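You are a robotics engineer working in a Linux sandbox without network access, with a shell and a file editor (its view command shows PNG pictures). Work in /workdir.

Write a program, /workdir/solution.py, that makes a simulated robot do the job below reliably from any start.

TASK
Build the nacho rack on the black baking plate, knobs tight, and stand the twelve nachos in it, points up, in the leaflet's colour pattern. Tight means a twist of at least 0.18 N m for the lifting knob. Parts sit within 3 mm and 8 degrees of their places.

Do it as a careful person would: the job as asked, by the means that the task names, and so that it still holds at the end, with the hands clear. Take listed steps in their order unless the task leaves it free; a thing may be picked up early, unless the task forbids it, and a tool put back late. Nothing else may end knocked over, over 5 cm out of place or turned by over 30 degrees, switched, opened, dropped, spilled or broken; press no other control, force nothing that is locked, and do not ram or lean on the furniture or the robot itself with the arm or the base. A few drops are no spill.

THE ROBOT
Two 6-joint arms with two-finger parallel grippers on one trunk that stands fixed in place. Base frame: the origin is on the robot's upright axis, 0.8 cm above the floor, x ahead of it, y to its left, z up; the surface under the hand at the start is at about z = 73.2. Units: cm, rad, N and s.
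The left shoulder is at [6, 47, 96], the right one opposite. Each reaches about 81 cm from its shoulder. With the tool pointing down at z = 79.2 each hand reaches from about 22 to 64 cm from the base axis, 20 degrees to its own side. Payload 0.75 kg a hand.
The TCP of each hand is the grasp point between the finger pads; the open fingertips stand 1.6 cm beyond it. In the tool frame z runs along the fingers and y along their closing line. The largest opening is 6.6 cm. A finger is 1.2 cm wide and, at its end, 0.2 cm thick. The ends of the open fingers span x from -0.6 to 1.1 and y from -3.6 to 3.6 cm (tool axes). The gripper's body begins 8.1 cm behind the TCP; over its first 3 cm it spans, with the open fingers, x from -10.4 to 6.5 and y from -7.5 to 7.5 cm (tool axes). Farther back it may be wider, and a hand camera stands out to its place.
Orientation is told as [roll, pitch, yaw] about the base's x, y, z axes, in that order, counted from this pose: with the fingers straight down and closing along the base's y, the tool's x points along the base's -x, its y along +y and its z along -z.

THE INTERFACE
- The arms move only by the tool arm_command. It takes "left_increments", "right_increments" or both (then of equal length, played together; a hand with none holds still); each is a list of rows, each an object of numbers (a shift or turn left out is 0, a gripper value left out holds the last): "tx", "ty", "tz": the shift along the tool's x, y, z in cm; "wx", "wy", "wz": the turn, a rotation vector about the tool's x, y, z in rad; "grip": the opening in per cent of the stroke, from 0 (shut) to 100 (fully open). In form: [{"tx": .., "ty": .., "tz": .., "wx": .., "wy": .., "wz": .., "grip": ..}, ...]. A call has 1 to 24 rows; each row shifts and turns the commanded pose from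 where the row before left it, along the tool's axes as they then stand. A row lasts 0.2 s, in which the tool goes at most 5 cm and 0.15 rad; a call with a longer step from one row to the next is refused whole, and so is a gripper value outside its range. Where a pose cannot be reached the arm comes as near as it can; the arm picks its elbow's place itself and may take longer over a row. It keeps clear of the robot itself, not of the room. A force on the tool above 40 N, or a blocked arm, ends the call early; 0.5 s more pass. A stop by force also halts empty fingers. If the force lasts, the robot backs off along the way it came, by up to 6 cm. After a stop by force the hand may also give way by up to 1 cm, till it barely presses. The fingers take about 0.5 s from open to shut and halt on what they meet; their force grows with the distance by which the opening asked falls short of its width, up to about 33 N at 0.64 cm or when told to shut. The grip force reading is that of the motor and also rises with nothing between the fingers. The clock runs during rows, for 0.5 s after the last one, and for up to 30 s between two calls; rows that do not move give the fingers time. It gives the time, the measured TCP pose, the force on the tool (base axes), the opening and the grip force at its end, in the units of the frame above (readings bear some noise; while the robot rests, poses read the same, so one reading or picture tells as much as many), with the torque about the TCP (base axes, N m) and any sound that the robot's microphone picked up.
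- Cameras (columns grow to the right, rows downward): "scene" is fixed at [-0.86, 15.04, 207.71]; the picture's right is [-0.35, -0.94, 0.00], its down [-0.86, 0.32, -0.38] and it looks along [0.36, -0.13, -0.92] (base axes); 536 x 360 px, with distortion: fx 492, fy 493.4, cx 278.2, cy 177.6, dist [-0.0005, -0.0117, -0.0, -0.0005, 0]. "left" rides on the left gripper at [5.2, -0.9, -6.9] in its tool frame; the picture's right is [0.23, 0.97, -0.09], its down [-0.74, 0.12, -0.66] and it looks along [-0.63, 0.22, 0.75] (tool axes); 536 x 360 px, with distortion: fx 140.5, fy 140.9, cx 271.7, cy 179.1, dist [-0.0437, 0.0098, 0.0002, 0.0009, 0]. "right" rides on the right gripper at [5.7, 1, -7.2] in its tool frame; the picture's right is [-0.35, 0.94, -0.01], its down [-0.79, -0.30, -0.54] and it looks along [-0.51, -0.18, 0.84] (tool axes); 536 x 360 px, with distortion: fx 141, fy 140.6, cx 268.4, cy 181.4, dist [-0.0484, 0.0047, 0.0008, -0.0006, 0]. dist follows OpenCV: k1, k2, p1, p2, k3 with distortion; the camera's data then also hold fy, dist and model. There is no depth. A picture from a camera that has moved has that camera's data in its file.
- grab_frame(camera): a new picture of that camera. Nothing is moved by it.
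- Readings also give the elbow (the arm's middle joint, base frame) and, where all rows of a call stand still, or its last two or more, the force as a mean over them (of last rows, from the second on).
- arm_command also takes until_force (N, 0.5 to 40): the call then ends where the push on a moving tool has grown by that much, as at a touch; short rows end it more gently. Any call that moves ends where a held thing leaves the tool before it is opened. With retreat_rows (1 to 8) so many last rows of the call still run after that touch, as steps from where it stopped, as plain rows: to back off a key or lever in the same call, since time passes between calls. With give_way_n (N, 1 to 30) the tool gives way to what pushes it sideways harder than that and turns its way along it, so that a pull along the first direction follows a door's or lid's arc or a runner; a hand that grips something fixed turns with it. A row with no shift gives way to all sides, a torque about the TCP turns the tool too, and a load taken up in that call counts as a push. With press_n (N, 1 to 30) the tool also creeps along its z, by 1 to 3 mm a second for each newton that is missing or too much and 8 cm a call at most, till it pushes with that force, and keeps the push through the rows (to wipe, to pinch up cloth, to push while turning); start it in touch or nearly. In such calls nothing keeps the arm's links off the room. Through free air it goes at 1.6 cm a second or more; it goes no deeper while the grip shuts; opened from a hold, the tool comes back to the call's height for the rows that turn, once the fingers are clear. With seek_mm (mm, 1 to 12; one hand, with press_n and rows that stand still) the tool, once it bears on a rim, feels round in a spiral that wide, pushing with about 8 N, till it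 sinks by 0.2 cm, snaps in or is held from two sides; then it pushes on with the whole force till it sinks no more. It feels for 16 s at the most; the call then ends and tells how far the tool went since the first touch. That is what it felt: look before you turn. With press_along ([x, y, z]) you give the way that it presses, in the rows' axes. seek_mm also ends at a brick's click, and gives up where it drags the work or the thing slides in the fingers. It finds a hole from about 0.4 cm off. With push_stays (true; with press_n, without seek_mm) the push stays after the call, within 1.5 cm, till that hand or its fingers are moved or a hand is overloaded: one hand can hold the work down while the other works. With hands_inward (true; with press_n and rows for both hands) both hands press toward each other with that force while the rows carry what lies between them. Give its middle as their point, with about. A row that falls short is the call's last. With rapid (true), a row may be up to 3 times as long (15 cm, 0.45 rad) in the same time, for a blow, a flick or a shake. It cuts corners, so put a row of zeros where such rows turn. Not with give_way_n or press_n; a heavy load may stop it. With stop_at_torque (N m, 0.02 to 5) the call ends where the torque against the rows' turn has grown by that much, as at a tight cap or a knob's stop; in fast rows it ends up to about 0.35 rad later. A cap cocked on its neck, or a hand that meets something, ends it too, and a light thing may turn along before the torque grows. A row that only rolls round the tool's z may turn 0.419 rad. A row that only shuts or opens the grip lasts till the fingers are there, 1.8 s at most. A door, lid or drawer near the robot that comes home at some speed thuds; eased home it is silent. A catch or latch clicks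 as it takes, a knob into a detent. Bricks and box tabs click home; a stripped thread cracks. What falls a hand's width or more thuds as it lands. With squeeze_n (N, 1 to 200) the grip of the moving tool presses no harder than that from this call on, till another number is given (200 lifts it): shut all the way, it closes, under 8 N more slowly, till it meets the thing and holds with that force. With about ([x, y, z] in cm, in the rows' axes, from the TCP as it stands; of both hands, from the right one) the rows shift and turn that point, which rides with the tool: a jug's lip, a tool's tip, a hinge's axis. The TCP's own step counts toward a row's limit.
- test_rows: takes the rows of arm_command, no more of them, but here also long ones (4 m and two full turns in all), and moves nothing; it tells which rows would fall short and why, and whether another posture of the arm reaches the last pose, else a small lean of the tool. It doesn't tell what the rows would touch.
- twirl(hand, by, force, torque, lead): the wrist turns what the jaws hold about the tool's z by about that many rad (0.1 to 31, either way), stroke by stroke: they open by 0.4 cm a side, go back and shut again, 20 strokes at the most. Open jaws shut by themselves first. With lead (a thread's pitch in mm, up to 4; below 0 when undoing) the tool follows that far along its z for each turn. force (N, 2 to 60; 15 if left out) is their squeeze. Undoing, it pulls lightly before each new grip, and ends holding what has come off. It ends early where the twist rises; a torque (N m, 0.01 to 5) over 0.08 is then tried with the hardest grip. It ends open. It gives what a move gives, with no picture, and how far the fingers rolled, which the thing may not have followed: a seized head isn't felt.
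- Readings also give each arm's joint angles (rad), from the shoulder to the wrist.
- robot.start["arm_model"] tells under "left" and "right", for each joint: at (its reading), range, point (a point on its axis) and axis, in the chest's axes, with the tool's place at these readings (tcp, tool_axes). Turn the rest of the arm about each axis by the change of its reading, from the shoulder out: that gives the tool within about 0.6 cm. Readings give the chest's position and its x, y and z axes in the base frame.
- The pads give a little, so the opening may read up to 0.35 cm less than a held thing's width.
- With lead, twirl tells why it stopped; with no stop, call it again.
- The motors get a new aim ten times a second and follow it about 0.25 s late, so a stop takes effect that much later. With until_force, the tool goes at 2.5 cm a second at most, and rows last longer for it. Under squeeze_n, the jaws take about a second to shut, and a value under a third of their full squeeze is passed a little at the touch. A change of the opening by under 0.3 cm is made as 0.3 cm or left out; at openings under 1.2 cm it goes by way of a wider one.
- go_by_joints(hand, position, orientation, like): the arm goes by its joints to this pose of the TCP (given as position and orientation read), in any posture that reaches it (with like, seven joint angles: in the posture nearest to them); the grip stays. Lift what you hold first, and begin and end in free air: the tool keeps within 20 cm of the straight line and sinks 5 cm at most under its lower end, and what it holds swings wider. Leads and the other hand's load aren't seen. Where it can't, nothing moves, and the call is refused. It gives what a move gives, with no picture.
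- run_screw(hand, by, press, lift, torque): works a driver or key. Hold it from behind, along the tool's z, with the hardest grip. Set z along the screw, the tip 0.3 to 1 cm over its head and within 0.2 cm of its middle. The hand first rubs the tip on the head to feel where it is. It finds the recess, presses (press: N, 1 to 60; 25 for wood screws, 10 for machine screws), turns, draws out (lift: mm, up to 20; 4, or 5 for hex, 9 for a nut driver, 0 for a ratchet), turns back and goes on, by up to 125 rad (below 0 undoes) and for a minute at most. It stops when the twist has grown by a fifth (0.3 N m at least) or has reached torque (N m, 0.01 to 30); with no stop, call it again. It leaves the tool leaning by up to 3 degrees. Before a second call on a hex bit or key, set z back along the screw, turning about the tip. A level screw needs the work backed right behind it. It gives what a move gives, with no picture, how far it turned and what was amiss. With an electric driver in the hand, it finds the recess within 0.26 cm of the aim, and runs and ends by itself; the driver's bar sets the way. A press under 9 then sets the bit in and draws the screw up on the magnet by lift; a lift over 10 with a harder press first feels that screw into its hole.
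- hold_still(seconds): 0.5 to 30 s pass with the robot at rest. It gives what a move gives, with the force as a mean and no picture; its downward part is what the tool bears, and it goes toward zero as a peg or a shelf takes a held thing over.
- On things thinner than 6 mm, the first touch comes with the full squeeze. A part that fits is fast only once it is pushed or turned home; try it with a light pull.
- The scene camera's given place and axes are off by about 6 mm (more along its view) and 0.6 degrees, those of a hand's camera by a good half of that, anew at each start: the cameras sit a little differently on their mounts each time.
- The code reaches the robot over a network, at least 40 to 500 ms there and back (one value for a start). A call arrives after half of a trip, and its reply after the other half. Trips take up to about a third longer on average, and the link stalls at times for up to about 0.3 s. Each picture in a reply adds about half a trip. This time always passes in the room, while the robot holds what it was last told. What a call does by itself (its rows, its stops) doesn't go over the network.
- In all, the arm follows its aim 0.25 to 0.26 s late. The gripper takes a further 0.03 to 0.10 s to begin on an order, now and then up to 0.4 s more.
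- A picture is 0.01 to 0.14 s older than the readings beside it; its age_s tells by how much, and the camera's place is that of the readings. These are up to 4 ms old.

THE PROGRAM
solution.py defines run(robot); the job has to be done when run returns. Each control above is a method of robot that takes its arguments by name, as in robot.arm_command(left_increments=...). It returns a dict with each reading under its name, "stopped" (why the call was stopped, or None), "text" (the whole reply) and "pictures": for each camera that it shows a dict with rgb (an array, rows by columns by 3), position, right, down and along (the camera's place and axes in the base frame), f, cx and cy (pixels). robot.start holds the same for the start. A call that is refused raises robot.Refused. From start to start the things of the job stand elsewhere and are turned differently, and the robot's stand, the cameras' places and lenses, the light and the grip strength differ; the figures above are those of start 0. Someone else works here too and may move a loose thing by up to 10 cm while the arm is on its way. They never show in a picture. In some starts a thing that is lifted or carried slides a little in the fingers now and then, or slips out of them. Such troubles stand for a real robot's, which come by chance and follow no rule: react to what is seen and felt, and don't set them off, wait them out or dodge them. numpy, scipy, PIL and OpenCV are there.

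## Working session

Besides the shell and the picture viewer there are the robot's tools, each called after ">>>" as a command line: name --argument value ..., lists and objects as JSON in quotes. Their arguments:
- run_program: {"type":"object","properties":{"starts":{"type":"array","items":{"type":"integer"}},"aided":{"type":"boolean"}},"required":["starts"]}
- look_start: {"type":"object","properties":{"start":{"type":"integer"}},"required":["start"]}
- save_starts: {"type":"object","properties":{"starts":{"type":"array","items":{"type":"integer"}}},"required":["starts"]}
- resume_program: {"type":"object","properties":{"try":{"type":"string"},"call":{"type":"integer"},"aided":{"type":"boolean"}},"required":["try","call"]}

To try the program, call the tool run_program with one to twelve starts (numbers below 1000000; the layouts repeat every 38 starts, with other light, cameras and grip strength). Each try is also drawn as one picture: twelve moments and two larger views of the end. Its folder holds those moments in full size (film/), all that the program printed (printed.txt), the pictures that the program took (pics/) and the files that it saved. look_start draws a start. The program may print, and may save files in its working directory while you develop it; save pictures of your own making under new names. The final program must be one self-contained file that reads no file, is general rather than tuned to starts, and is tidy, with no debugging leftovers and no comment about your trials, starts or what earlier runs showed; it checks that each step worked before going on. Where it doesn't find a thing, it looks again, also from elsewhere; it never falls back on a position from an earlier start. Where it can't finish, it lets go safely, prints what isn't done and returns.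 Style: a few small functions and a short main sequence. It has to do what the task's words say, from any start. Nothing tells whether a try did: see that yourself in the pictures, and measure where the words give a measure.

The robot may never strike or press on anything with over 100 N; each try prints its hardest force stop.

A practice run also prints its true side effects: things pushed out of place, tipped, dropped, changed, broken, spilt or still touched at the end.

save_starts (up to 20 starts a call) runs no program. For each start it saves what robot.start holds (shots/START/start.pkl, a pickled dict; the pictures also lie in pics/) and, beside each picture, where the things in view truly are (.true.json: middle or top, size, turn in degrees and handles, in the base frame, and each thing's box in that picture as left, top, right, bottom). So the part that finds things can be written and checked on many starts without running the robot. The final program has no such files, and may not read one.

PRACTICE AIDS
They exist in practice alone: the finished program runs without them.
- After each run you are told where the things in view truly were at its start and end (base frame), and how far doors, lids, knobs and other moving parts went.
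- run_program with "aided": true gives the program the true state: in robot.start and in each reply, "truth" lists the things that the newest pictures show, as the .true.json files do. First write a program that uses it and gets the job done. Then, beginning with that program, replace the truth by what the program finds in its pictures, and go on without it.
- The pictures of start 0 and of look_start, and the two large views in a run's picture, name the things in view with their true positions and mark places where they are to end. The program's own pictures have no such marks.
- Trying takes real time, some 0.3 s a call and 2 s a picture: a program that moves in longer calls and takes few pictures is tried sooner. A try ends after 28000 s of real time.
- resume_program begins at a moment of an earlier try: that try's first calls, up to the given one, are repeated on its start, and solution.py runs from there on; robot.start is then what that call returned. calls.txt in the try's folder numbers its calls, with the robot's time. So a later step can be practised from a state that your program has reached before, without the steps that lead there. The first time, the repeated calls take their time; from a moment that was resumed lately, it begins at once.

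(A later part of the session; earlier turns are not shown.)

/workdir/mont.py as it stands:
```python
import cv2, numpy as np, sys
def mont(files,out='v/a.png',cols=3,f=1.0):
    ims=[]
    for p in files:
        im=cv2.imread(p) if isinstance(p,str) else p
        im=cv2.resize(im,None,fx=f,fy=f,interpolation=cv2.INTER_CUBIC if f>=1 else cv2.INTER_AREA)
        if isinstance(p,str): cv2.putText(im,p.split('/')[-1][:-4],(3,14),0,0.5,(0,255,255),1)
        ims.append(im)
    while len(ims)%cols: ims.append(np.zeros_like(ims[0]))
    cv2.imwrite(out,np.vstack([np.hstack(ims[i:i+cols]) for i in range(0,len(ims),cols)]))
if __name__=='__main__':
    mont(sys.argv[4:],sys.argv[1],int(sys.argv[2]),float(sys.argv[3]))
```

>>> run_program --starts '[1013,1014,1015,1016,1017,1018,1019,1020,1021,1022,1023,1024]'

```text
start 1013: the program ran to its end; ended at 1326 s after 1053 calls; force stops 0; side effects: none; picture: runs/046_start1013/film.png
truly, at the start (base frame, cm): baking plate middle [49.9, -5.2, 75.3], turned -82.0 degrees; slotted rail middle [29.6, 9.1, 73.9], turned -89.0 degrees; slotted rail middle [30.1, -20.0, 73.9], turned -97.0 degrees; slotted rail middle [35.0, 3.4, 73.9], turned -93.0 degrees; slotted rail middle [36.5, -20.7, 73.9], turned -98.0 degrees; clamp bar middle [39.3, 33.6, 73.4], turned -162.0 degrees; clamp bar middle [41.8, -44.6, 73.4], turned -99.0 degrees; spinach nacho middle [52.7, -34.7, 75.9], turned 92.0 degrees; spinach nacho middle [48.5, -35.0, 75.9], turned 94.0 degrees; spinach nacho middle [52.4, 16.0, 75.9], turned 74.0 degrees; spinach nacho middle [48.4, 17.2, 75.9], turned 74.0 degrees; beetroot nacho middle [54.6, 23.2, 75.9], turned -106.0 degrees; beetroot nacho middle [50.5, 24.4, 75.9], turned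 -108.0 degrees; beetroot nacho middle [58.6, 22.0, 75.9], turned -106.0 degrees; beetroot nacho middle [48.0, -27.5, 75.9], turned 94.0 degrees; corn nacho middle [52.2, -27.2, 75.9], turned 94.0 degrees
truly, at the end (base frame, cm): baking plate middle [42.6, -4.2, 75.3], turned -86.0 degrees; slotted rail middle [44.6, -4.0, 74.6], turned -86.0 degrees; slotted rail middle [36.7, -4.7, 74.6], turned -86.0 degrees; slotted rail middle [48.5, -3.8, 74.6], turned 94.0 degrees; slotted rail middle [40.5, -4.3, 74.6], turned -86.0 degrees; clamp bar middle [41.9, 6.1, 75.8], turned -86.0 degrees; clamp bar middle [43.3, -14.5, 75.8], turned -86.0 degrees; spinach nacho middle [48.5, -3.8, 76.7], turned 94.0 degrees; spinach nacho middle [44.9, -10.2, 76.7], turned 94.0 degrees; spinach nacho middle [36.7, -4.5, 76.7], turned 93.0 degrees; spinach nacho middle [40.1, 1.7, 76.6], turned 93.0 degrees; beetroot nacho middle [48.2, 2.3, 76.7], turned -86.0 degrees; beetroot nacho middle [40.5, -4.4, 76.7], turned -86.0 degrees; beetroot nacho middle [37.0, -10.8, 76.7], turned -86.0 degrees; beetroot nacho middle [44.5, -4.0, 76.7], turned 94.0 degrees; corn nacho middle [44.3, 2.3, 76.7], turned 94.0 degrees
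A knob is tight at 0.37 N m.
A knob is tight at 0.34 N m.
The rack is built and loaded.

start 1014: the program ran to its end; ended at 2348 s after 1639 calls; force stops 0; side effects: none; picture: runs/046_start1014/film.png
truly, at the start (base frame, cm): baking plate middle [58.6, 5.0, 76.7], turned -95.0 degrees; slotted rail middle [41.5, 42.1, 75.3], turned 74.0 degrees; slotted rail middle [32.3, -4.8, 75.3], turned -112.0 degrees; slotted rail middle [43.7, 25.3, 75.3], turned -103.0 degrees; slotted rail middle [42.3, 1.4, 75.3], turned -119.0 degrees; clamp bar middle [57.8, 47.1, 74.9], turned 43.0 degrees; clamp bar middle [38.2, -33.2, 74.9], turned 75.0 degrees; spinach nacho middle [53.0, -20.2, 77.3], turned 75.0 degrees; spinach nacho middle [65.0, 31.4, 77.3], turned 70.0 degrees; spinach nacho middle [58.3, 25.7, 77.3], turned 70.0 degrees; spinach nacho middle [48.9, -19.0, 77.3], turned 75.0 degrees; beetroot nacho middle [46.8, -26.4, 77.3], turned -105.0 degrees; beetroot nacho middle [66.3, 22.8, 77.3], turned 70.0 degrees; beetroot nacho middle [55.0, -28.7, 77.3], turned -107.0 degrees; beetroot nacho middle [57.0, -21.3, 77.3], turned -104.0 degrees; corn nacho middle [61.0, 32.9, 77.3], turned -110.0 degrees
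truly, at the end (base frame, cm): baking plate middle [38.6, 0.7, 76.7], turned -99.0 degrees; slotted rail middle [36.6, 0.9, 76.0], turned -99.0 degrees; slotted rail middle [40.6, 0.5, 76.0], turned -98.0 degrees; slotted rail middle [44.6, -0.1, 76.0], turned 82.0 degrees; slotted rail middle [32.6, 1.5, 76.0], turned -99.0 degrees; clamp bar middle [40.2, 11.0, 77.3], turned 81.0 degrees; clamp bar middle [36.9, -9.7, 77.3], turned 81.0 degrees; spinach nacho middle [39.7, -5.6, 78.2], turned 82.0 degrees; spinach nacho middle [37.5, 7.3, 78.2], turned -99.0 degrees; spinach nacho middle [32.6, 1.6, 78.2], turned -99.0 degrees; spinach nacho middle [44.6, -0.2, 78.2], turned 81.0 degrees; beetroot nacho middle [36.5, 0.9, 78.2], turned -99.0 degrees; beetroot nacho middle [45.6, 6.1, 78.2], turned 82.0 degrees; beetroot nacho middle [31.7, -4.5, 78.2], turned -99.0 degrees; beetroot nacho middle [40.5, 0.3, 78.2], turned -98.0 degrees; corn nacho middle [33.6, 7.6, 78.2], turned 82.0 degrees
A knob is tight at 0.41 N m.
A knob is tight at 0.41 N m.
Trouble: no yellow nacho can be brought to its place
Trouble: no yellow nacho can be brought to its place
Trouble: the yellow nacho is not in the left hand (with a yellow nacho)
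Trouble: no yellow nacho can be brought to its place
Trouble: the yellow nacho is not where it was
The rack is built and loaded.

start 1015: the program ran to its end; ended at 1399 s after 1081 calls; force stops 0; side effects: none; picture: runs/046_start1015/film.png
truly, at the start (base frame, cm): baking plate middle [47.6, -0.2, 76.0], turned -2.0 degrees; slotted rail middle [27.1, 13.8, 74.6], turned -101.0 degrees; slotted rail middle [23.1, -15.6, 74.6], turned -94.0 degrees; slotted rail middle [32.2, 13.1, 74.6], turned -97.0 degrees; slotted rail middle [31.4, -13.3, 74.6], turned -87.0 degrees; clamp bar middle [45.0, 40.1, 74.1], turned -117.0 degrees; clamp bar middle [43.7, -37.4, 74.1], turned -84.0 degrees; spinach nacho middle [54.5, 19.1, 76.6], turned -111.0 degrees; spinach nacho middle [50.4, 20.6, 76.6], turned -110.0 degrees; spinach nacho middle [53.0, 27.9, 76.6], turned -110.0 degrees; spinach nacho middle [45.8, -26.3, 76.6], turned -97.0 degrees; beetroot nacho middle [55.1, -19.4, 76.6], turned 83.0 degrees; beetroot nacho middle [46.4, 22.0, 76.6], turned -110.0 degrees; beetroot nacho middle [46.6, -18.5, 76.6], turned 84.0 degrees; beetroot nacho middle [50.1, -26.7, 76.6], turned 84.0 degrees; corn nacho middle [57.1, 26.4, 76.6], turned 72.0 degrees
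truly, at the end (base frame, cm): baking plate middle [37.0, 4.3, 76.0], turned 27.0 degrees; slotted rail middle [36.1, 6.1, 75.3], turned 27.0 degrees; slotted rail middle [38.0, 2.5, 75.3], turned -153.0 degrees; slotted rail middle [34.3, 9.7, 75.3], turned 27.0 degrees; slotted rail middle [39.9, -1.2, 75.3], turned -153.0 degrees; clamp bar middle [27.6, -0.5, 76.6], turned -153.0 degrees; clamp bar middle [46.5, 9.1, 76.6], turned 27.0 degrees; spinach nacho middle [41.8, 9.0, 77.5], turned 27.0 degrees; spinach nacho middle [34.3, 9.8, 77.5], turned 27.0 degrees; spinach nacho middle [39.8, -1.4, 77.5], turned -153.0 degrees; spinach nacho middle [32.4, -0.3, 77.5], turned -153.0 degrees; beetroot nacho middle [37.9, 2.4, 77.5], turned 27.0 degrees; beetroot nacho middle [28.5, 6.7, 77.5], turned 27.0 degrees; beetroot nacho middle [36.2, 6.2, 77.5], turned 27.0 degrees; beetroot nacho middle [45.7, 1.8, 77.5], turned 27.0 degrees; corn nacho middle [43.6, 5.4, 77.5], turned -153.0 degrees
Trouble: no bar can be brought to its place
A knob is tight at 0.37 N m.
A knob is tight at 0.40 N m.
The rack is built and loaded.

start 1016: the program ran to its end; ended at 1337 s after 1003 calls; force stops 0; side effects: none; picture: runs/046_start1016/film.png
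truly, at the start (base frame, cm): baking plate middle [45.6, 13.7, 76.3], turned 3.0 degrees; slotted rail middle [24.5, 19.2, 75.0], turned -73.0 degrees; slotted rail middle [33.7, -3.0, 75.0], turned -76.0 degrees; slotted rail middle [30.0, 22.6, 75.0], turned -82.0 degrees; slotted rail middle [42.2, -26.8, 75.0], turned 2.0 degrees; clamp bar middle [26.1, 43.8, 74.6], turned -87.0 degrees; clamp bar middle [41.5, -19.8, 74.6], turned -61.0 degrees; spinach nacho middle [58.0, -1.7, 76.9], turned -63.0 degrees; spinach nacho middle [44.0, 34.9, 76.9], turned -116.0 degrees; spinach nacho middle [54.5, -3.6, 76.9], turned -63.0 degrees; spinach nacho middle [51.2, 31.3, 76.9], turned -116.0 degrees; beetroot nacho middle [47.6, 33.1, 76.9], turned 64.0 degrees; beetroot nacho middle [54.4, 37.8, 76.9], turned 62.0 degrees; beetroot nacho middle [57.8, -10.0, 76.9], turned 118.0 degrees; beetroot nacho middle [61.4, -8.1, 76.9], turned 118.0 degrees; corn nacho middle [50.9, -5.5, 76.9], turned 118.0 degrees
truly, at the end (base frame, cm): baking plate middle [36.7, 3.7, 76.3], turned 17.0 degrees; slotted rail middle [36.1, 5.5, 75.7], turned 17.0 degrees; slotted rail middle [37.2, 1.8, 75.7], turned -163.0 degrees; slotted rail middle [34.9, 9.1, 75.7], turned 17.0 degrees; slotted rail middle [38.4, -1.7, 75.7], turned 17.0 degrees; clamp bar middle [46.1, 6.6, 76.8], turned -163.0 degrees; clamp bar middle [27.2, 0.7, 76.8], turned 17.0 degrees; spinach nacho middle [34.9, 9.1, 77.7], turned -163.0 degrees; spinach nacho middle [31.6, 0.1, 77.7], turned -163.0 degrees; spinach nacho middle [38.5, -1.7, 77.7], turned -163.0 degrees; spinach nacho middle [41.8, 7.3, 77.7], turned -163.0 degrees; beetroot nacho middle [36.1, 5.5, 77.7], turned 17.0 degrees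; beetroot nacho middle [37.1, 1.9, 77.7], turned 17.0 degrees; beetroot nacho middle [43.9, -0.1, 77.7], turned 17.0 degrees; beetroot nacho middle [29.3, 7.4, 77.7], turned 17.0 degrees; corn nacho middle [32.8, -3.4, 77.7], turned 17.0 degrees
A knob is tight at 0.33 N m.
A knob is tight at 0.40 N m.
The rack is built and loaded.

start 1017: the program ran to its end; ended at 1713 s after 1013 calls; force stops 0; side effects: none; picture: runs/046_start1017/film.png
truly, at the start (base frame, cm): baking plate middle [56.1, 3.9, 75.7], turned -103.0 degrees; slotted rail middle [45.5, 28.1, 74.4], turned 86.0 degrees; slotted rail middle [28.7, -9.7, 74.4], turned -84.0 degrees; slotted rail middle [32.7, 14.4, 74.4], turned -100.0 degrees; slotted rail middle [37.4, 6.8, 74.4], turned 75.0 degrees; clamp bar middle [36.4, 36.3, 74.0], turned -27.0 degrees; clamp bar middle [42.0, -34.9, 74.0], turned -95.0 degrees; spinach nacho middle [40.3, -16.8, 76.2], turned 81.0 degrees; spinach nacho middle [58.0, 24.3, 76.2], turned 78.0 degrees; spinach nacho middle [59.3, 31.0, 76.2], turned 78.0 degrees; spinach nacho middle [55.6, 31.7, 76.2], turned -103.0 degrees; beetroot nacho middle [54.3, 25.1, 76.2], turned 78.0 degrees; beetroot nacho middle [36.7, -22.1, 75.7], turned 80.0 degrees; beetroot nacho middle [51.9, 32.5, 76.2], turned 79.0 degrees; beetroot nacho middle [43.0, -24.1, 76.2], turned 81.0 degrees; corn nacho middle [47.8, -17.9, 76.2], turned 81.0 degrees
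truly, at the end (base frame, cm): baking plate middle [40.4, 3.6, 75.7], turned -106.0 degrees; slotted rail middle [45.6, 2.2, 75.1], turned 74.0 degrees; slotted rail middle [35.3, 5.2, 75.1], turned -106.0 degrees; slotted rail middle [42.1, 3.2, 75.1], turned -106.0 degrees; slotted rail middle [38.8, 4.2, 75.1], turned 74.0 degrees; clamp bar middle [43.0, 12.7, 76.2], turned -107.0 degrees; clamp bar middle [37.8, -5.3, 76.2], turned -106.0 degrees; spinach nacho middle [40.6, -2.0, 77.0], turned 74.0 degrees; spinach nacho middle [45.5, 2.2, 77.0], turned 74.0 degrees; spinach nacho middle [35.3, 5.1, 77.0], turned 74.0 degrees; spinach nacho middle [40.4, 9.6, 77.0], turned -106.0 degrees; beetroot nacho middle [42.1, 3.0, 77.0], turned 74.0 degrees; beetroot nacho middle [47.2, 7.4, 77.0], turned -106.0 degrees; beetroot nacho middle [38.8, 4.0, 77.0], turned 74.0 degrees; beetroot nacho middle [33.8, -0.1, 77.0], turned 74.0 degrees; corn nacho middle [37.2, -1.1, 77.0], turned 74.0 degrees
A knob is tight at 0.34 N m.
A knob is tight at 0.36 N m.
The rack is built and loaded.

start 1018: the program ran to its end; ended at 1471 s after 1121 calls; force stops 0; side effects: none; picture: runs/046_start1018/film.png
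truly, at the start (base frame, cm): baking plate middle [56.2, 2.4, 75.6], turned -110.0 degrees; slotted rail middle [35.5, 21.3, 74.2], turned -103.0 degrees; slotted rail middle [30.5, -5.9, 74.2], turned -108.0 degrees; slotted rail middle [45.2, 16.4, 74.2], turned -107.0 degrees; slotted rail middle [37.3, -5.0, 74.2], turned -95.0 degrees; clamp bar middle [46.1, 40.7, 73.8], turned -47.0 degrees; clamp bar middle [42.6, -20.4, 73.8], turned 174.0 degrees; spinach nacho middle [54.6, -30.7, 76.1], turned 64.0 degrees; spinach nacho middle [51.1, -29.0, 76.1], turned 64.0 degrees; spinach nacho middle [68.7, 28.2, 76.1], turned -94.0 degrees; spinach nacho middle [68.5, 21.2, 76.1], turned -92.0 degrees; beetroot nacho middle [64.6, 21.3, 76.1], turned 88.0 degrees; beetroot nacho middle [60.7, 21.5, 76.1], turned 86.0 degrees; beetroot nacho middle [50.6, -20.9, 76.1], turned 64.0 degrees; beetroot nacho middle [47.5, -27.3, 76.1], turned -116.0 degrees; corn nacho middle [60.9, 28.5, 76.1], turned -92.0 degrees
truly, at the end (base frame, cm): baking plate middle [40.7, 2.9, 75.6], turned -120.0 degrees; slotted rail middle [42.3, 2.1, 74.9], turned -120.0 degrees; slotted rail middle [35.9, 5.7, 74.9], turned -120.0 degrees; slotted rail middle [45.5, 0.1, 74.9], turned -120.0 degrees; slotted rail middle [39.0, 3.8, 74.9], turned -120.0 degrees; clamp bar middle [45.5, 11.2, 76.1], turned -120.0 degrees; clamp bar middle [35.9, -5.4, 76.1], turned 60.0 degrees; spinach nacho middle [39.4, -2.9, 76.9], turned 60.0 degrees; spinach nacho middle [45.6, 0.3, 76.9], turned 60.0 degrees; spinach nacho middle [42.0, 8.9, 76.9], turned 60.0 degrees; spinach nacho middle [35.9, 5.5, 76.9], turned 60.0 degrees; beetroot nacho middle [39.1, 3.9, 76.9], turned 60.0 degrees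; beetroot nacho middle [48.3, 5.1, 76.9], turned -120.0 degrees; beetroot nacho middle [42.2, 2.0, 76.9], turned 61.0 degrees; beetroot nacho middle [33.1, 0.8, 76.9], turned -120.0 degrees; corn nacho middle [45.0, 7.0, 76.9], turned -120.0 degrees
Trouble: the rail is not where it was
A knob is tight at 0.36 N m.
A knob is tight at 0.34 N m.
The rack is built and loaded.

start 1019: the program ran to its end; ended at 1206 s after 963 calls; force stops 0; side effects: none; picture: runs/046_start1019/film.png
truly, at the start (base frame, cm): baking plate middle [44.0, 1.0, 75.4], turned -82.0 degrees; slotted rail middle [25.1, 12.7, 74.0], turned 103.0 degrees; slotted rail middle [29.1, -18.5, 74.0], turned -83.0 degrees; slotted rail middle [30.9, 8.6, 74.0], turned -85.0 degrees; slotted rail middle [32.9, -17.1, 74.0], turned -82.0 degrees; clamp bar middle [23.5, 30.7, 73.6], turned 40.0 degrees; clamp bar middle [45.9, -23.4, 73.6], turned 180.0 degrees; spinach nacho middle [51.1, 31.6, 76.0], turned 119.0 degrees; spinach nacho middle [47.4, 29.4, 76.0], turned 121.0 degrees; spinach nacho middle [53.3, -19.2, 76.0], turned 98.0 degrees; spinach nacho middle [51.3, 22.8, 76.0], turned -59.0 degrees; beetroot nacho middle [54.4, -26.9, 76.0], turned 98.0 degrees; beetroot nacho middle [55.0, 24.9, 76.0], turned 121.0 degrees; beetroot nacho middle [43.7, 27.2, 76.0], turned 120.0 degrees; beetroot nacho middle [57.5, -18.6, 76.0], turned 98.0 degrees; corn nacho middle [58.6, -26.3, 76.0], turned 98.0 degrees
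truly, at the end (base frame, cm): baking plate middle [43.5, 0.8, 75.4], turned -84.0 degrees; slotted rail middle [45.6, 1.0, 74.7], turned -85.0 degrees; slotted rail middle [41.5, 0.6, 74.7], turned -85.0 degrees; slotted rail middle [37.5, 0.3, 74.7], turned -84.0 degrees; slotted rail middle [49.7, 1.5, 74.7], turned -84.0 degrees; clamp bar middle [42.6, 11.3, 76.0], turned 96.0 degrees; clamp bar middle [44.6, -9.6, 76.0], turned 96.0 degrees; spinach nacho middle [37.5, 0.3, 76.9], turned 96.0 degrees; spinach nacho middle [41.0, 6.7, 76.9], turned 96.0 degrees; spinach nacho middle [46.1, -5.4, 76.9], turned 95.0 degrees; spinach nacho middle [49.7, 1.3, 76.9], turned -85.0 degrees; beetroot nacho middle [38.2, -6.1, 76.9], turned 96.0 degrees; beetroot nacho middle [49.1, 7.7, 76.9], turned 95.0 degrees; beetroot nacho middle [45.6, 1.0, 76.9], turned 95.0 degrees; beetroot nacho middle [41.5, 0.6, 76.9], turned 95.0 degrees; corn nacho middle [50.3, -4.9, 76.9], turned -85.0 degrees
A knob is tight at 0.38 N m.
A knob is tight at 0.38 N m.
The rack is built and loaded.

start 1020: the program ran to its end; ended at 1387 s after 965 calls; force stops 0; side effects: none; picture: runs/046_start1020/film.png
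truly, at the start (base frame, cm): baking plate middle [45.3, -8.1, 76.0], turned -114.0 degrees; slotted rail middle [25.9, 11.5, 74.6], turned -106.0 degrees; slotted rail middle [20.4, -20.3, 74.6], turned -104.0 degrees; slotted rail middle [60.2, -2.7, 74.6], turned -99.0 degrees; slotted rail middle [28.7, -16.1, 74.6], turned -88.0 degrees; clamp bar middle [37.9, 36.2, 74.2], turned 150.0 degrees; clamp bar middle [24.8, -37.9, 74.2], turned 152.0 degrees; spinach nacho middle [43.5, 19.7, 76.6], turned 79.0 degrees; spinach nacho middle [50.2, 10.9, 76.6], turned 79.0 degrees; spinach nacho middle [51.6, 18.1, 76.6], turned 79.0 degrees; spinach nacho middle [34.5, -39.6, 76.6], turned 85.0 degrees; beetroot nacho middle [43.3, -32.9, 76.6], turned 85.0 degrees; beetroot nacho middle [42.7, -40.3, 76.6], turned 85.0 degrees; beetroot nacho middle [35.1, -32.3, 76.6], turned 85.0 degrees; beetroot nacho middle [39.2, -32.6, 76.6], turned 85.0 degrees; corn nacho middle [42.1, 12.5, 76.6], turned -101.0 degrees
truly, at the end (base frame, cm): baking plate middle [40.6, -5.5, 76.0], turned -104.0 degrees; slotted rail middle [38.7, -4.9, 75.3], turned -104.0 degrees; slotted rail middle [42.5, -5.9, 75.3], turned -104.0 degrees; slotted rail middle [46.3, -6.9, 75.3], turned -104.0 degrees; slotted rail middle [35.0, -4.1, 75.3], turned -104.0 degrees; clamp bar middle [43.1, 4.4, 76.5], turned 76.0 degrees; clamp bar middle [38.2, -15.3, 76.5], turned -104.0 degrees; spinach nacho middle [41.0, -11.9, 77.4], turned 76.0 degrees; spinach nacho middle [40.2, 1.1, 77.4], turned 76.0 degrees; spinach nacho middle [35.0, -4.2, 77.4], turned 76.0 degrees; spinach nacho middle [46.4, -6.8, 77.4], turned 75.0 degrees; beetroot nacho middle [47.8, -1.1, 77.4], turned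 75.0 degrees; beetroot nacho middle [33.5, -9.8, 77.4], turned 76.0 degrees; beetroot nacho middle [42.5, -5.9, 77.4], turned 76.0 degrees; beetroot nacho middle [38.7, -4.9, 77.4], turned 75.0 degrees; corn nacho middle [36.5, 1.9, 77.4], turned -104.0 degrees
A knob is tight at 0.35 N m.
A knob is tight at 0.46 N m.
The rack is built and loaded.

start 1021: the program ran to its end; ended at 1797 s after 1062 calls; force stops 0; side effects: none; picture: runs/046_start1021/film.png
truly, at the start (base frame, cm): baking plate middle [43.6, -9.5, 76.1], turned -112.0 degrees; slotted rail middle [26.2, 6.1, 74.9], turned -104.0 degrees; slotted rail middle [23.8, -17.4, 74.9], turned -108.0 degrees; slotted rail middle [35.3, 9.4, 74.9], turned 72.0 degrees; slotted rail middle [28.9, -20.8, 74.9], turned -108.0 degrees; clamp bar middle [62.4, 30.3, 74.5], turned -130.0 degrees; clamp bar middle [33.5, -41.8, 74.5], turned -115.0 degrees; spinach nacho middle [40.3, -27.8, 76.6], turned 75.0 degrees; spinach nacho middle [38.7, -34.3, 76.6], turned 75.0 degrees; spinach nacho middle [42.3, -35.2, 76.6], turned -105.0 degrees; spinach nacho middle [57.9, 11.9, 76.6], turned 64.0 degrees; beetroot nacho middle [54.5, 13.5, 76.6], turned -115.0 degrees; beetroot nacho middle [47.5, -29.5, 76.6], turned -105.0 degrees; beetroot nacho middle [43.9, -28.6, 76.6], turned 77.0 degrees; beetroot nacho middle [57.4, 19.6, 76.6], turned 65.0 degrees; corn nacho middle [46.0, -36.0, 76.6], turned 77.0 degrees
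truly, at the end (base frame, cm): baking plate middle [40.1, 1.7, 76.1], turned -118.0 degrees; slotted rail middle [35.4, 4.3, 75.5], turned -118.0 degrees; slotted rail middle [41.7, 1.0, 75.5], turned -118.0 degrees; slotted rail middle [38.5, 2.5, 75.5], turned 63.0 degrees; slotted rail middle [44.8, -0.7, 75.5], turned 62.0 degrees; clamp bar middle [44.4, 9.9, 76.6], turned -118.0 degrees; clamp bar middle [35.8, -6.4, 76.6], turned -117.0 degrees; spinach nacho middle [44.9, -0.6, 77.4], turned 62.0 degrees; spinach nacho middle [39.1, -3.7, 77.4], turned 62.0 degrees; spinach nacho middle [35.4, 4.4, 77.4], turned -118.0 degrees; spinach nacho middle [41.0, 7.5, 77.4], turned 62.0 degrees; beetroot nacho middle [47.3, 4.0, 77.4], turned 62.0 degrees; beetroot nacho middle [33.0, -0.5, 77.4], turned -117.0 degrees; beetroot nacho middle [41.7, 1.0, 77.4], turned 62.0 degrees; beetroot nacho middle [38.6, 2.6, 77.4], turned 62.0 degrees; corn nacho middle [35.9, -2.3, 77.4], turned 63.0 degrees
A knob is tight at 0.34 N m.
A knob is tight at 0.34 N m.
The rack is built and loaded.

start 1022: the program ran to its end; ended at 1809 s after 1164 calls; force stops 0; side effects: none; picture: runs/046_start1022/film.png
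truly, at the start (base frame, cm): baking plate middle [57.6, 4.6, 77.0], turned -95.0 degrees; slotted rail middle [28.3, 21.9, 75.6], turned -85.0 degrees; slotted rail middle [35.3, -13.4, 75.6], turned -89.0 degrees; slotted rail middle [33.8, 15.4, 75.6], turned -84.0 degrees; slotted rail middle [43.8, -9.0, 75.6], turned 87.0 degrees; clamp bar middle [46.6, 46.8, 75.2], turned -71.0 degrees; clamp bar middle [41.8, -32.6, 75.2], turned -72.0 degrees; spinach nacho middle [51.7, 27.5, 77.6], turned 62.0 degrees; spinach nacho middle [57.6, -16.3, 77.6], turned 75.0 degrees; spinach nacho middle [49.3, -21.0, 77.1], turned -112.0 degrees; spinach nacho middle [55.2, 34.0, 77.6], turned -118.0 degrees; beetroot nacho middle [55.8, -23.5, 77.6], turned -105.0 degrees; beetroot nacho middle [51.6, 36.0, 77.6], turned -118.0 degrees; beetroot nacho middle [59.8, -24.5, 77.6], turned -104.0 degrees; beetroot nacho middle [55.3, 25.5, 77.6], turned 63.0 degrees; corn nacho middle [61.6, -17.3, 77.6], turned 76.0 degrees
truly, at the end (base frame, cm): baking plate middle [40.9, 1.7, 77.0], turned -96.0 degrees; slotted rail middle [42.8, 1.5, 76.4], turned -96.0 degrees; slotted rail middle [39.0, 1.9, 76.4], turned 84.0 degrees; slotted rail middle [46.7, 1.1, 76.4], turned -96.0 degrees; slotted rail middle [35.0, 2.4, 76.4], turned 83.0 degrees; clamp bar middle [42.0, 11.8, 77.6], turned -96.0 degrees; clamp bar middle [39.8, -8.4, 77.6], turned -96.0 degrees; spinach nacho middle [35.0, 2.6, 78.4], turned -96.0 degrees; spinach nacho middle [42.2, -4.6, 78.4], turned 84.0 degrees; spinach nacho middle [46.8, 1.3, 78.4], turned -96.0 degrees; spinach nacho middle [39.7, 7.8, 78.4], turned 84.0 degrees; beetroot nacho middle [42.9, 1.7, 78.4], turned -96.0 degrees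; beetroot nacho middle [47.3, 7.4, 78.4], turned 84.0 degrees; beetroot nacho middle [34.4, -3.5, 78.4], turned -97.0 degrees; beetroot nacho middle [39.1, 1.9, 78.4], turned -96.0 degrees; corn nacho middle [35.7, 8.5, 78.4], turned 84.0 degrees
Trouble: stopped in row 16 (right hand): the held thing left the tool; the commanded pose is now the measured one
Trouble: stopped in row 7 (right hand): the held thing left the tool; the commanded pose is now the measured one (with a rail)
Trouble: stopped in row 7 (right hand): the held thing left the tool; the commanded pose is now the measured one (with a rail)
A knob is tight at 0.33 N m.
A knob is tight at 0.34 N m.
The rack is built and loaded.

start 1023: the program ran to its end; ended at 1712 s after 1394 calls; force stops 0; side effects: none; picture: runs/046_start1023/film.png
truly, at the start (base frame, cm): baking plate middle [58.4, 5.5, 77.1], turned -76.0 degrees; slotted rail middle [33.1, 14.6, 75.8], turned -54.0 degrees; slotted rail middle [36.7, -13.0, 75.8], turned -78.0 degrees; slotted rail middle [47.0, 4.3, 75.8], turned 108.0 degrees; slotted rail middle [44.2, -16.7, 75.8], turned -73.0 degrees; clamp bar middle [30.5, 47.0, 75.4], turned -68.0 degrees; clamp bar middle [72.6, -30.5, 75.4], turned 114.0 degrees; spinach nacho middle [43.6, 31.8, 77.7], turned 97.0 degrees; spinach nacho middle [47.5, 32.3, 77.7], turned 97.0 degrees; spinach nacho middle [52.3, 25.6, 77.7], turned 97.0 degrees; spinach nacho middle [48.4, 25.2, 77.7], turned 96.0 degrees; beetroot nacho middle [60.8, -22.6, 77.7], turned -83.0 degrees; beetroot nacho middle [68.7, -21.5, 77.7], turned -83.0 degrees; beetroot nacho middle [51.5, 32.8, 77.7], turned 98.0 degrees; beetroot nacho middle [67.6, -14.4, 77.7],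 turned 99.0 degrees; corn nacho middle [63.7, -15.0, 77.7], turned 99.0 degrees
truly, at the end (base frame, cm): baking plate middle [38.5, 0.0, 77.1], turned -86.0 degrees; slotted rail middle [32.8, -0.4, 76.5], turned -86.0 degrees; slotted rail middle [44.2, 0.3, 76.5], turned -86.0 degrees; slotted rail middle [36.6, -0.1, 76.5], turned 94.0 degrees; slotted rail middle [40.4, 0.2, 76.5], turned -86.0 degrees; clamp bar middle [37.8, 9.7, 77.7], turned -86.0 degrees; clamp bar middle [39.2, -9.8, 77.7], turned 94.0 degrees; spinach nacho middle [36.2, 5.5, 78.5], turned 94.0 degrees; spinach nacho middle [32.8, -0.5, 78.5], turned 94.0 degrees; spinach nacho middle [40.9, -5.8, 78.5], turned 94.0 degrees; spinach nacho middle [44.2, 0.4, 78.5], turned 94.0 degrees; beetroot nacho middle [40.4, 0.1, 78.5], turned -86.0 degrees; beetroot nacho middle [36.5, -0.1, 78.5], turned -86.0 degrees; beetroot nacho middle [43.7, 6.1, 78.5], turned 94.0 degrees; beetroot nacho middle [33.2, -6.1, 78.5], turned 94.0 degrees; corn nacho middle [36.9, -6.0, 78.5], turned 94.0 degrees
A knob is tight at 0.26 N m.
Trouble: the knob is not in the right hand
A knob is tight at 0.23 N m.
The rack is built and loaded.

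start 1024: the program ran to its end; ended at 1535 s after 1114 calls; force stops 0; side effects: none; picture: runs/046_start1024/film.png
truly, at the start (base frame, cm): baking plate middle [49.7, 7.5, 76.8], turned -83.0 degrees; slotted rail middle [27.8, 12.9, 75.5], turned -75.0 degrees; slotted rail middle [37.8, -24.7, 75.5], turned -89.0 degrees; slotted rail middle [35.3, 18.8, 75.5], turned -82.0 degrees; slotted rail middle [69.4, -28.1, 75.5], turned -145.0 degrees; clamp bar middle [31.0, 46.5, 75.1], turned 126.0 degrees; clamp bar middle [43.7, -18.0, 75.1], turned -168.0 degrees; spinach nacho middle [48.2, 28.0, 77.3], turned -100.0 degrees; spinach nacho middle [45.6, 35.3, 77.3], turned 80.0 degrees; spinach nacho middle [57.1, -18.7, 77.3], turned 96.0 degrees; spinach nacho middle [56.5, -12.0, 77.3], turned -84.0 degrees; beetroot nacho middle [49.0, -12.6, 77.3], turned 96.0 degrees; beetroot nacho middle [53.3, -19.0, 77.3], turned -84.0 degrees; beetroot nacho middle [49.6, -19.3, 77.3], turned -85.0 degrees; beetroot nacho middle [52.8, -12.3, 77.3], turned 95.0 degrees; corn nacho middle [44.5, 28.7, 77.3], turned -101.0 degrees
truly, at the end (base frame, cm): baking plate middle [41.2, 3.7, 76.8], turned -83.0 degrees; slotted rail middle [35.8, 3.1, 76.2], turned -83.0 degrees; slotted rail middle [39.4, 3.5, 76.2], turned -83.0 degrees; slotted rail middle [42.9, 4.0, 76.2], turned -83.0 degrees; slotted rail middle [46.5, 4.4, 76.2], turned -82.0 degrees; clamp bar middle [40.1, 12.9, 77.3], turned 97.0 degrees; clamp bar middle [42.4, -5.5, 77.3], turned 97.0 degrees; spinach nacho middle [46.6, 4.2, 78.1], turned -83.0 degrees; spinach nacho middle [38.7, 9.0, 78.1], turned 98.0 degrees; spinach nacho middle [43.7, -1.5,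 78.1], turned 97.0 degrees; spinach nacho middle [35.8, 2.9, 78.1], turned -83.0 degrees; beetroot nacho middle [45.8, 9.8, 78.1], turned 97.0 degrees; beetroot nacho middle [36.6, -2.4, 78.1], turned -83.0 degrees; beetroot nacho middle [42.9, 3.8, 78.1], turned 97.0 degrees; beetroot nacho middle [39.5, 3.5, 78.1], turned 97.0 degrees; corn nacho middle [42.2, 9.4, 78.1], turned -83.0 degrees
Trouble: the rail is not where it was
A knob is tight at 0.35 N m.
A knob is tight at 0.34 N m.
The rack is built and loaded.
```

```bash
cd /workdir && cmp solution.py final_v2.py && echo same; python exp/endviews.py 046 1013,42.6,-4.2,75.3 1014,38.6,0.7,76.7 1015,37.0,4.3,76.0 1016,36.7,3.7,76.3 && cp v/a.png v/e1.png; python exp/endviews.py 046 1017,40.4,3.6,75.7 1018,40.7,2.9,75.6 1019,43.5,0.8,75.4 1020,40.6,-5.5,76.0 && cp v/a.png v/e2.png; python exp/endviews.py 046 1021,40.1,1.7,76.1 1022,40.9,1.7,77.0 1023,38.5,0.0,77.1 1024,41.2,3.7,76.8 && cp v/a.png v/e3.png; ls v/e*.png; ls runs/046_start1014
```

```text
same
v/e1.png
v/e2.png
v/e3.png
calls.txt
film
film.png
pics
printed.txt
solution.py
```

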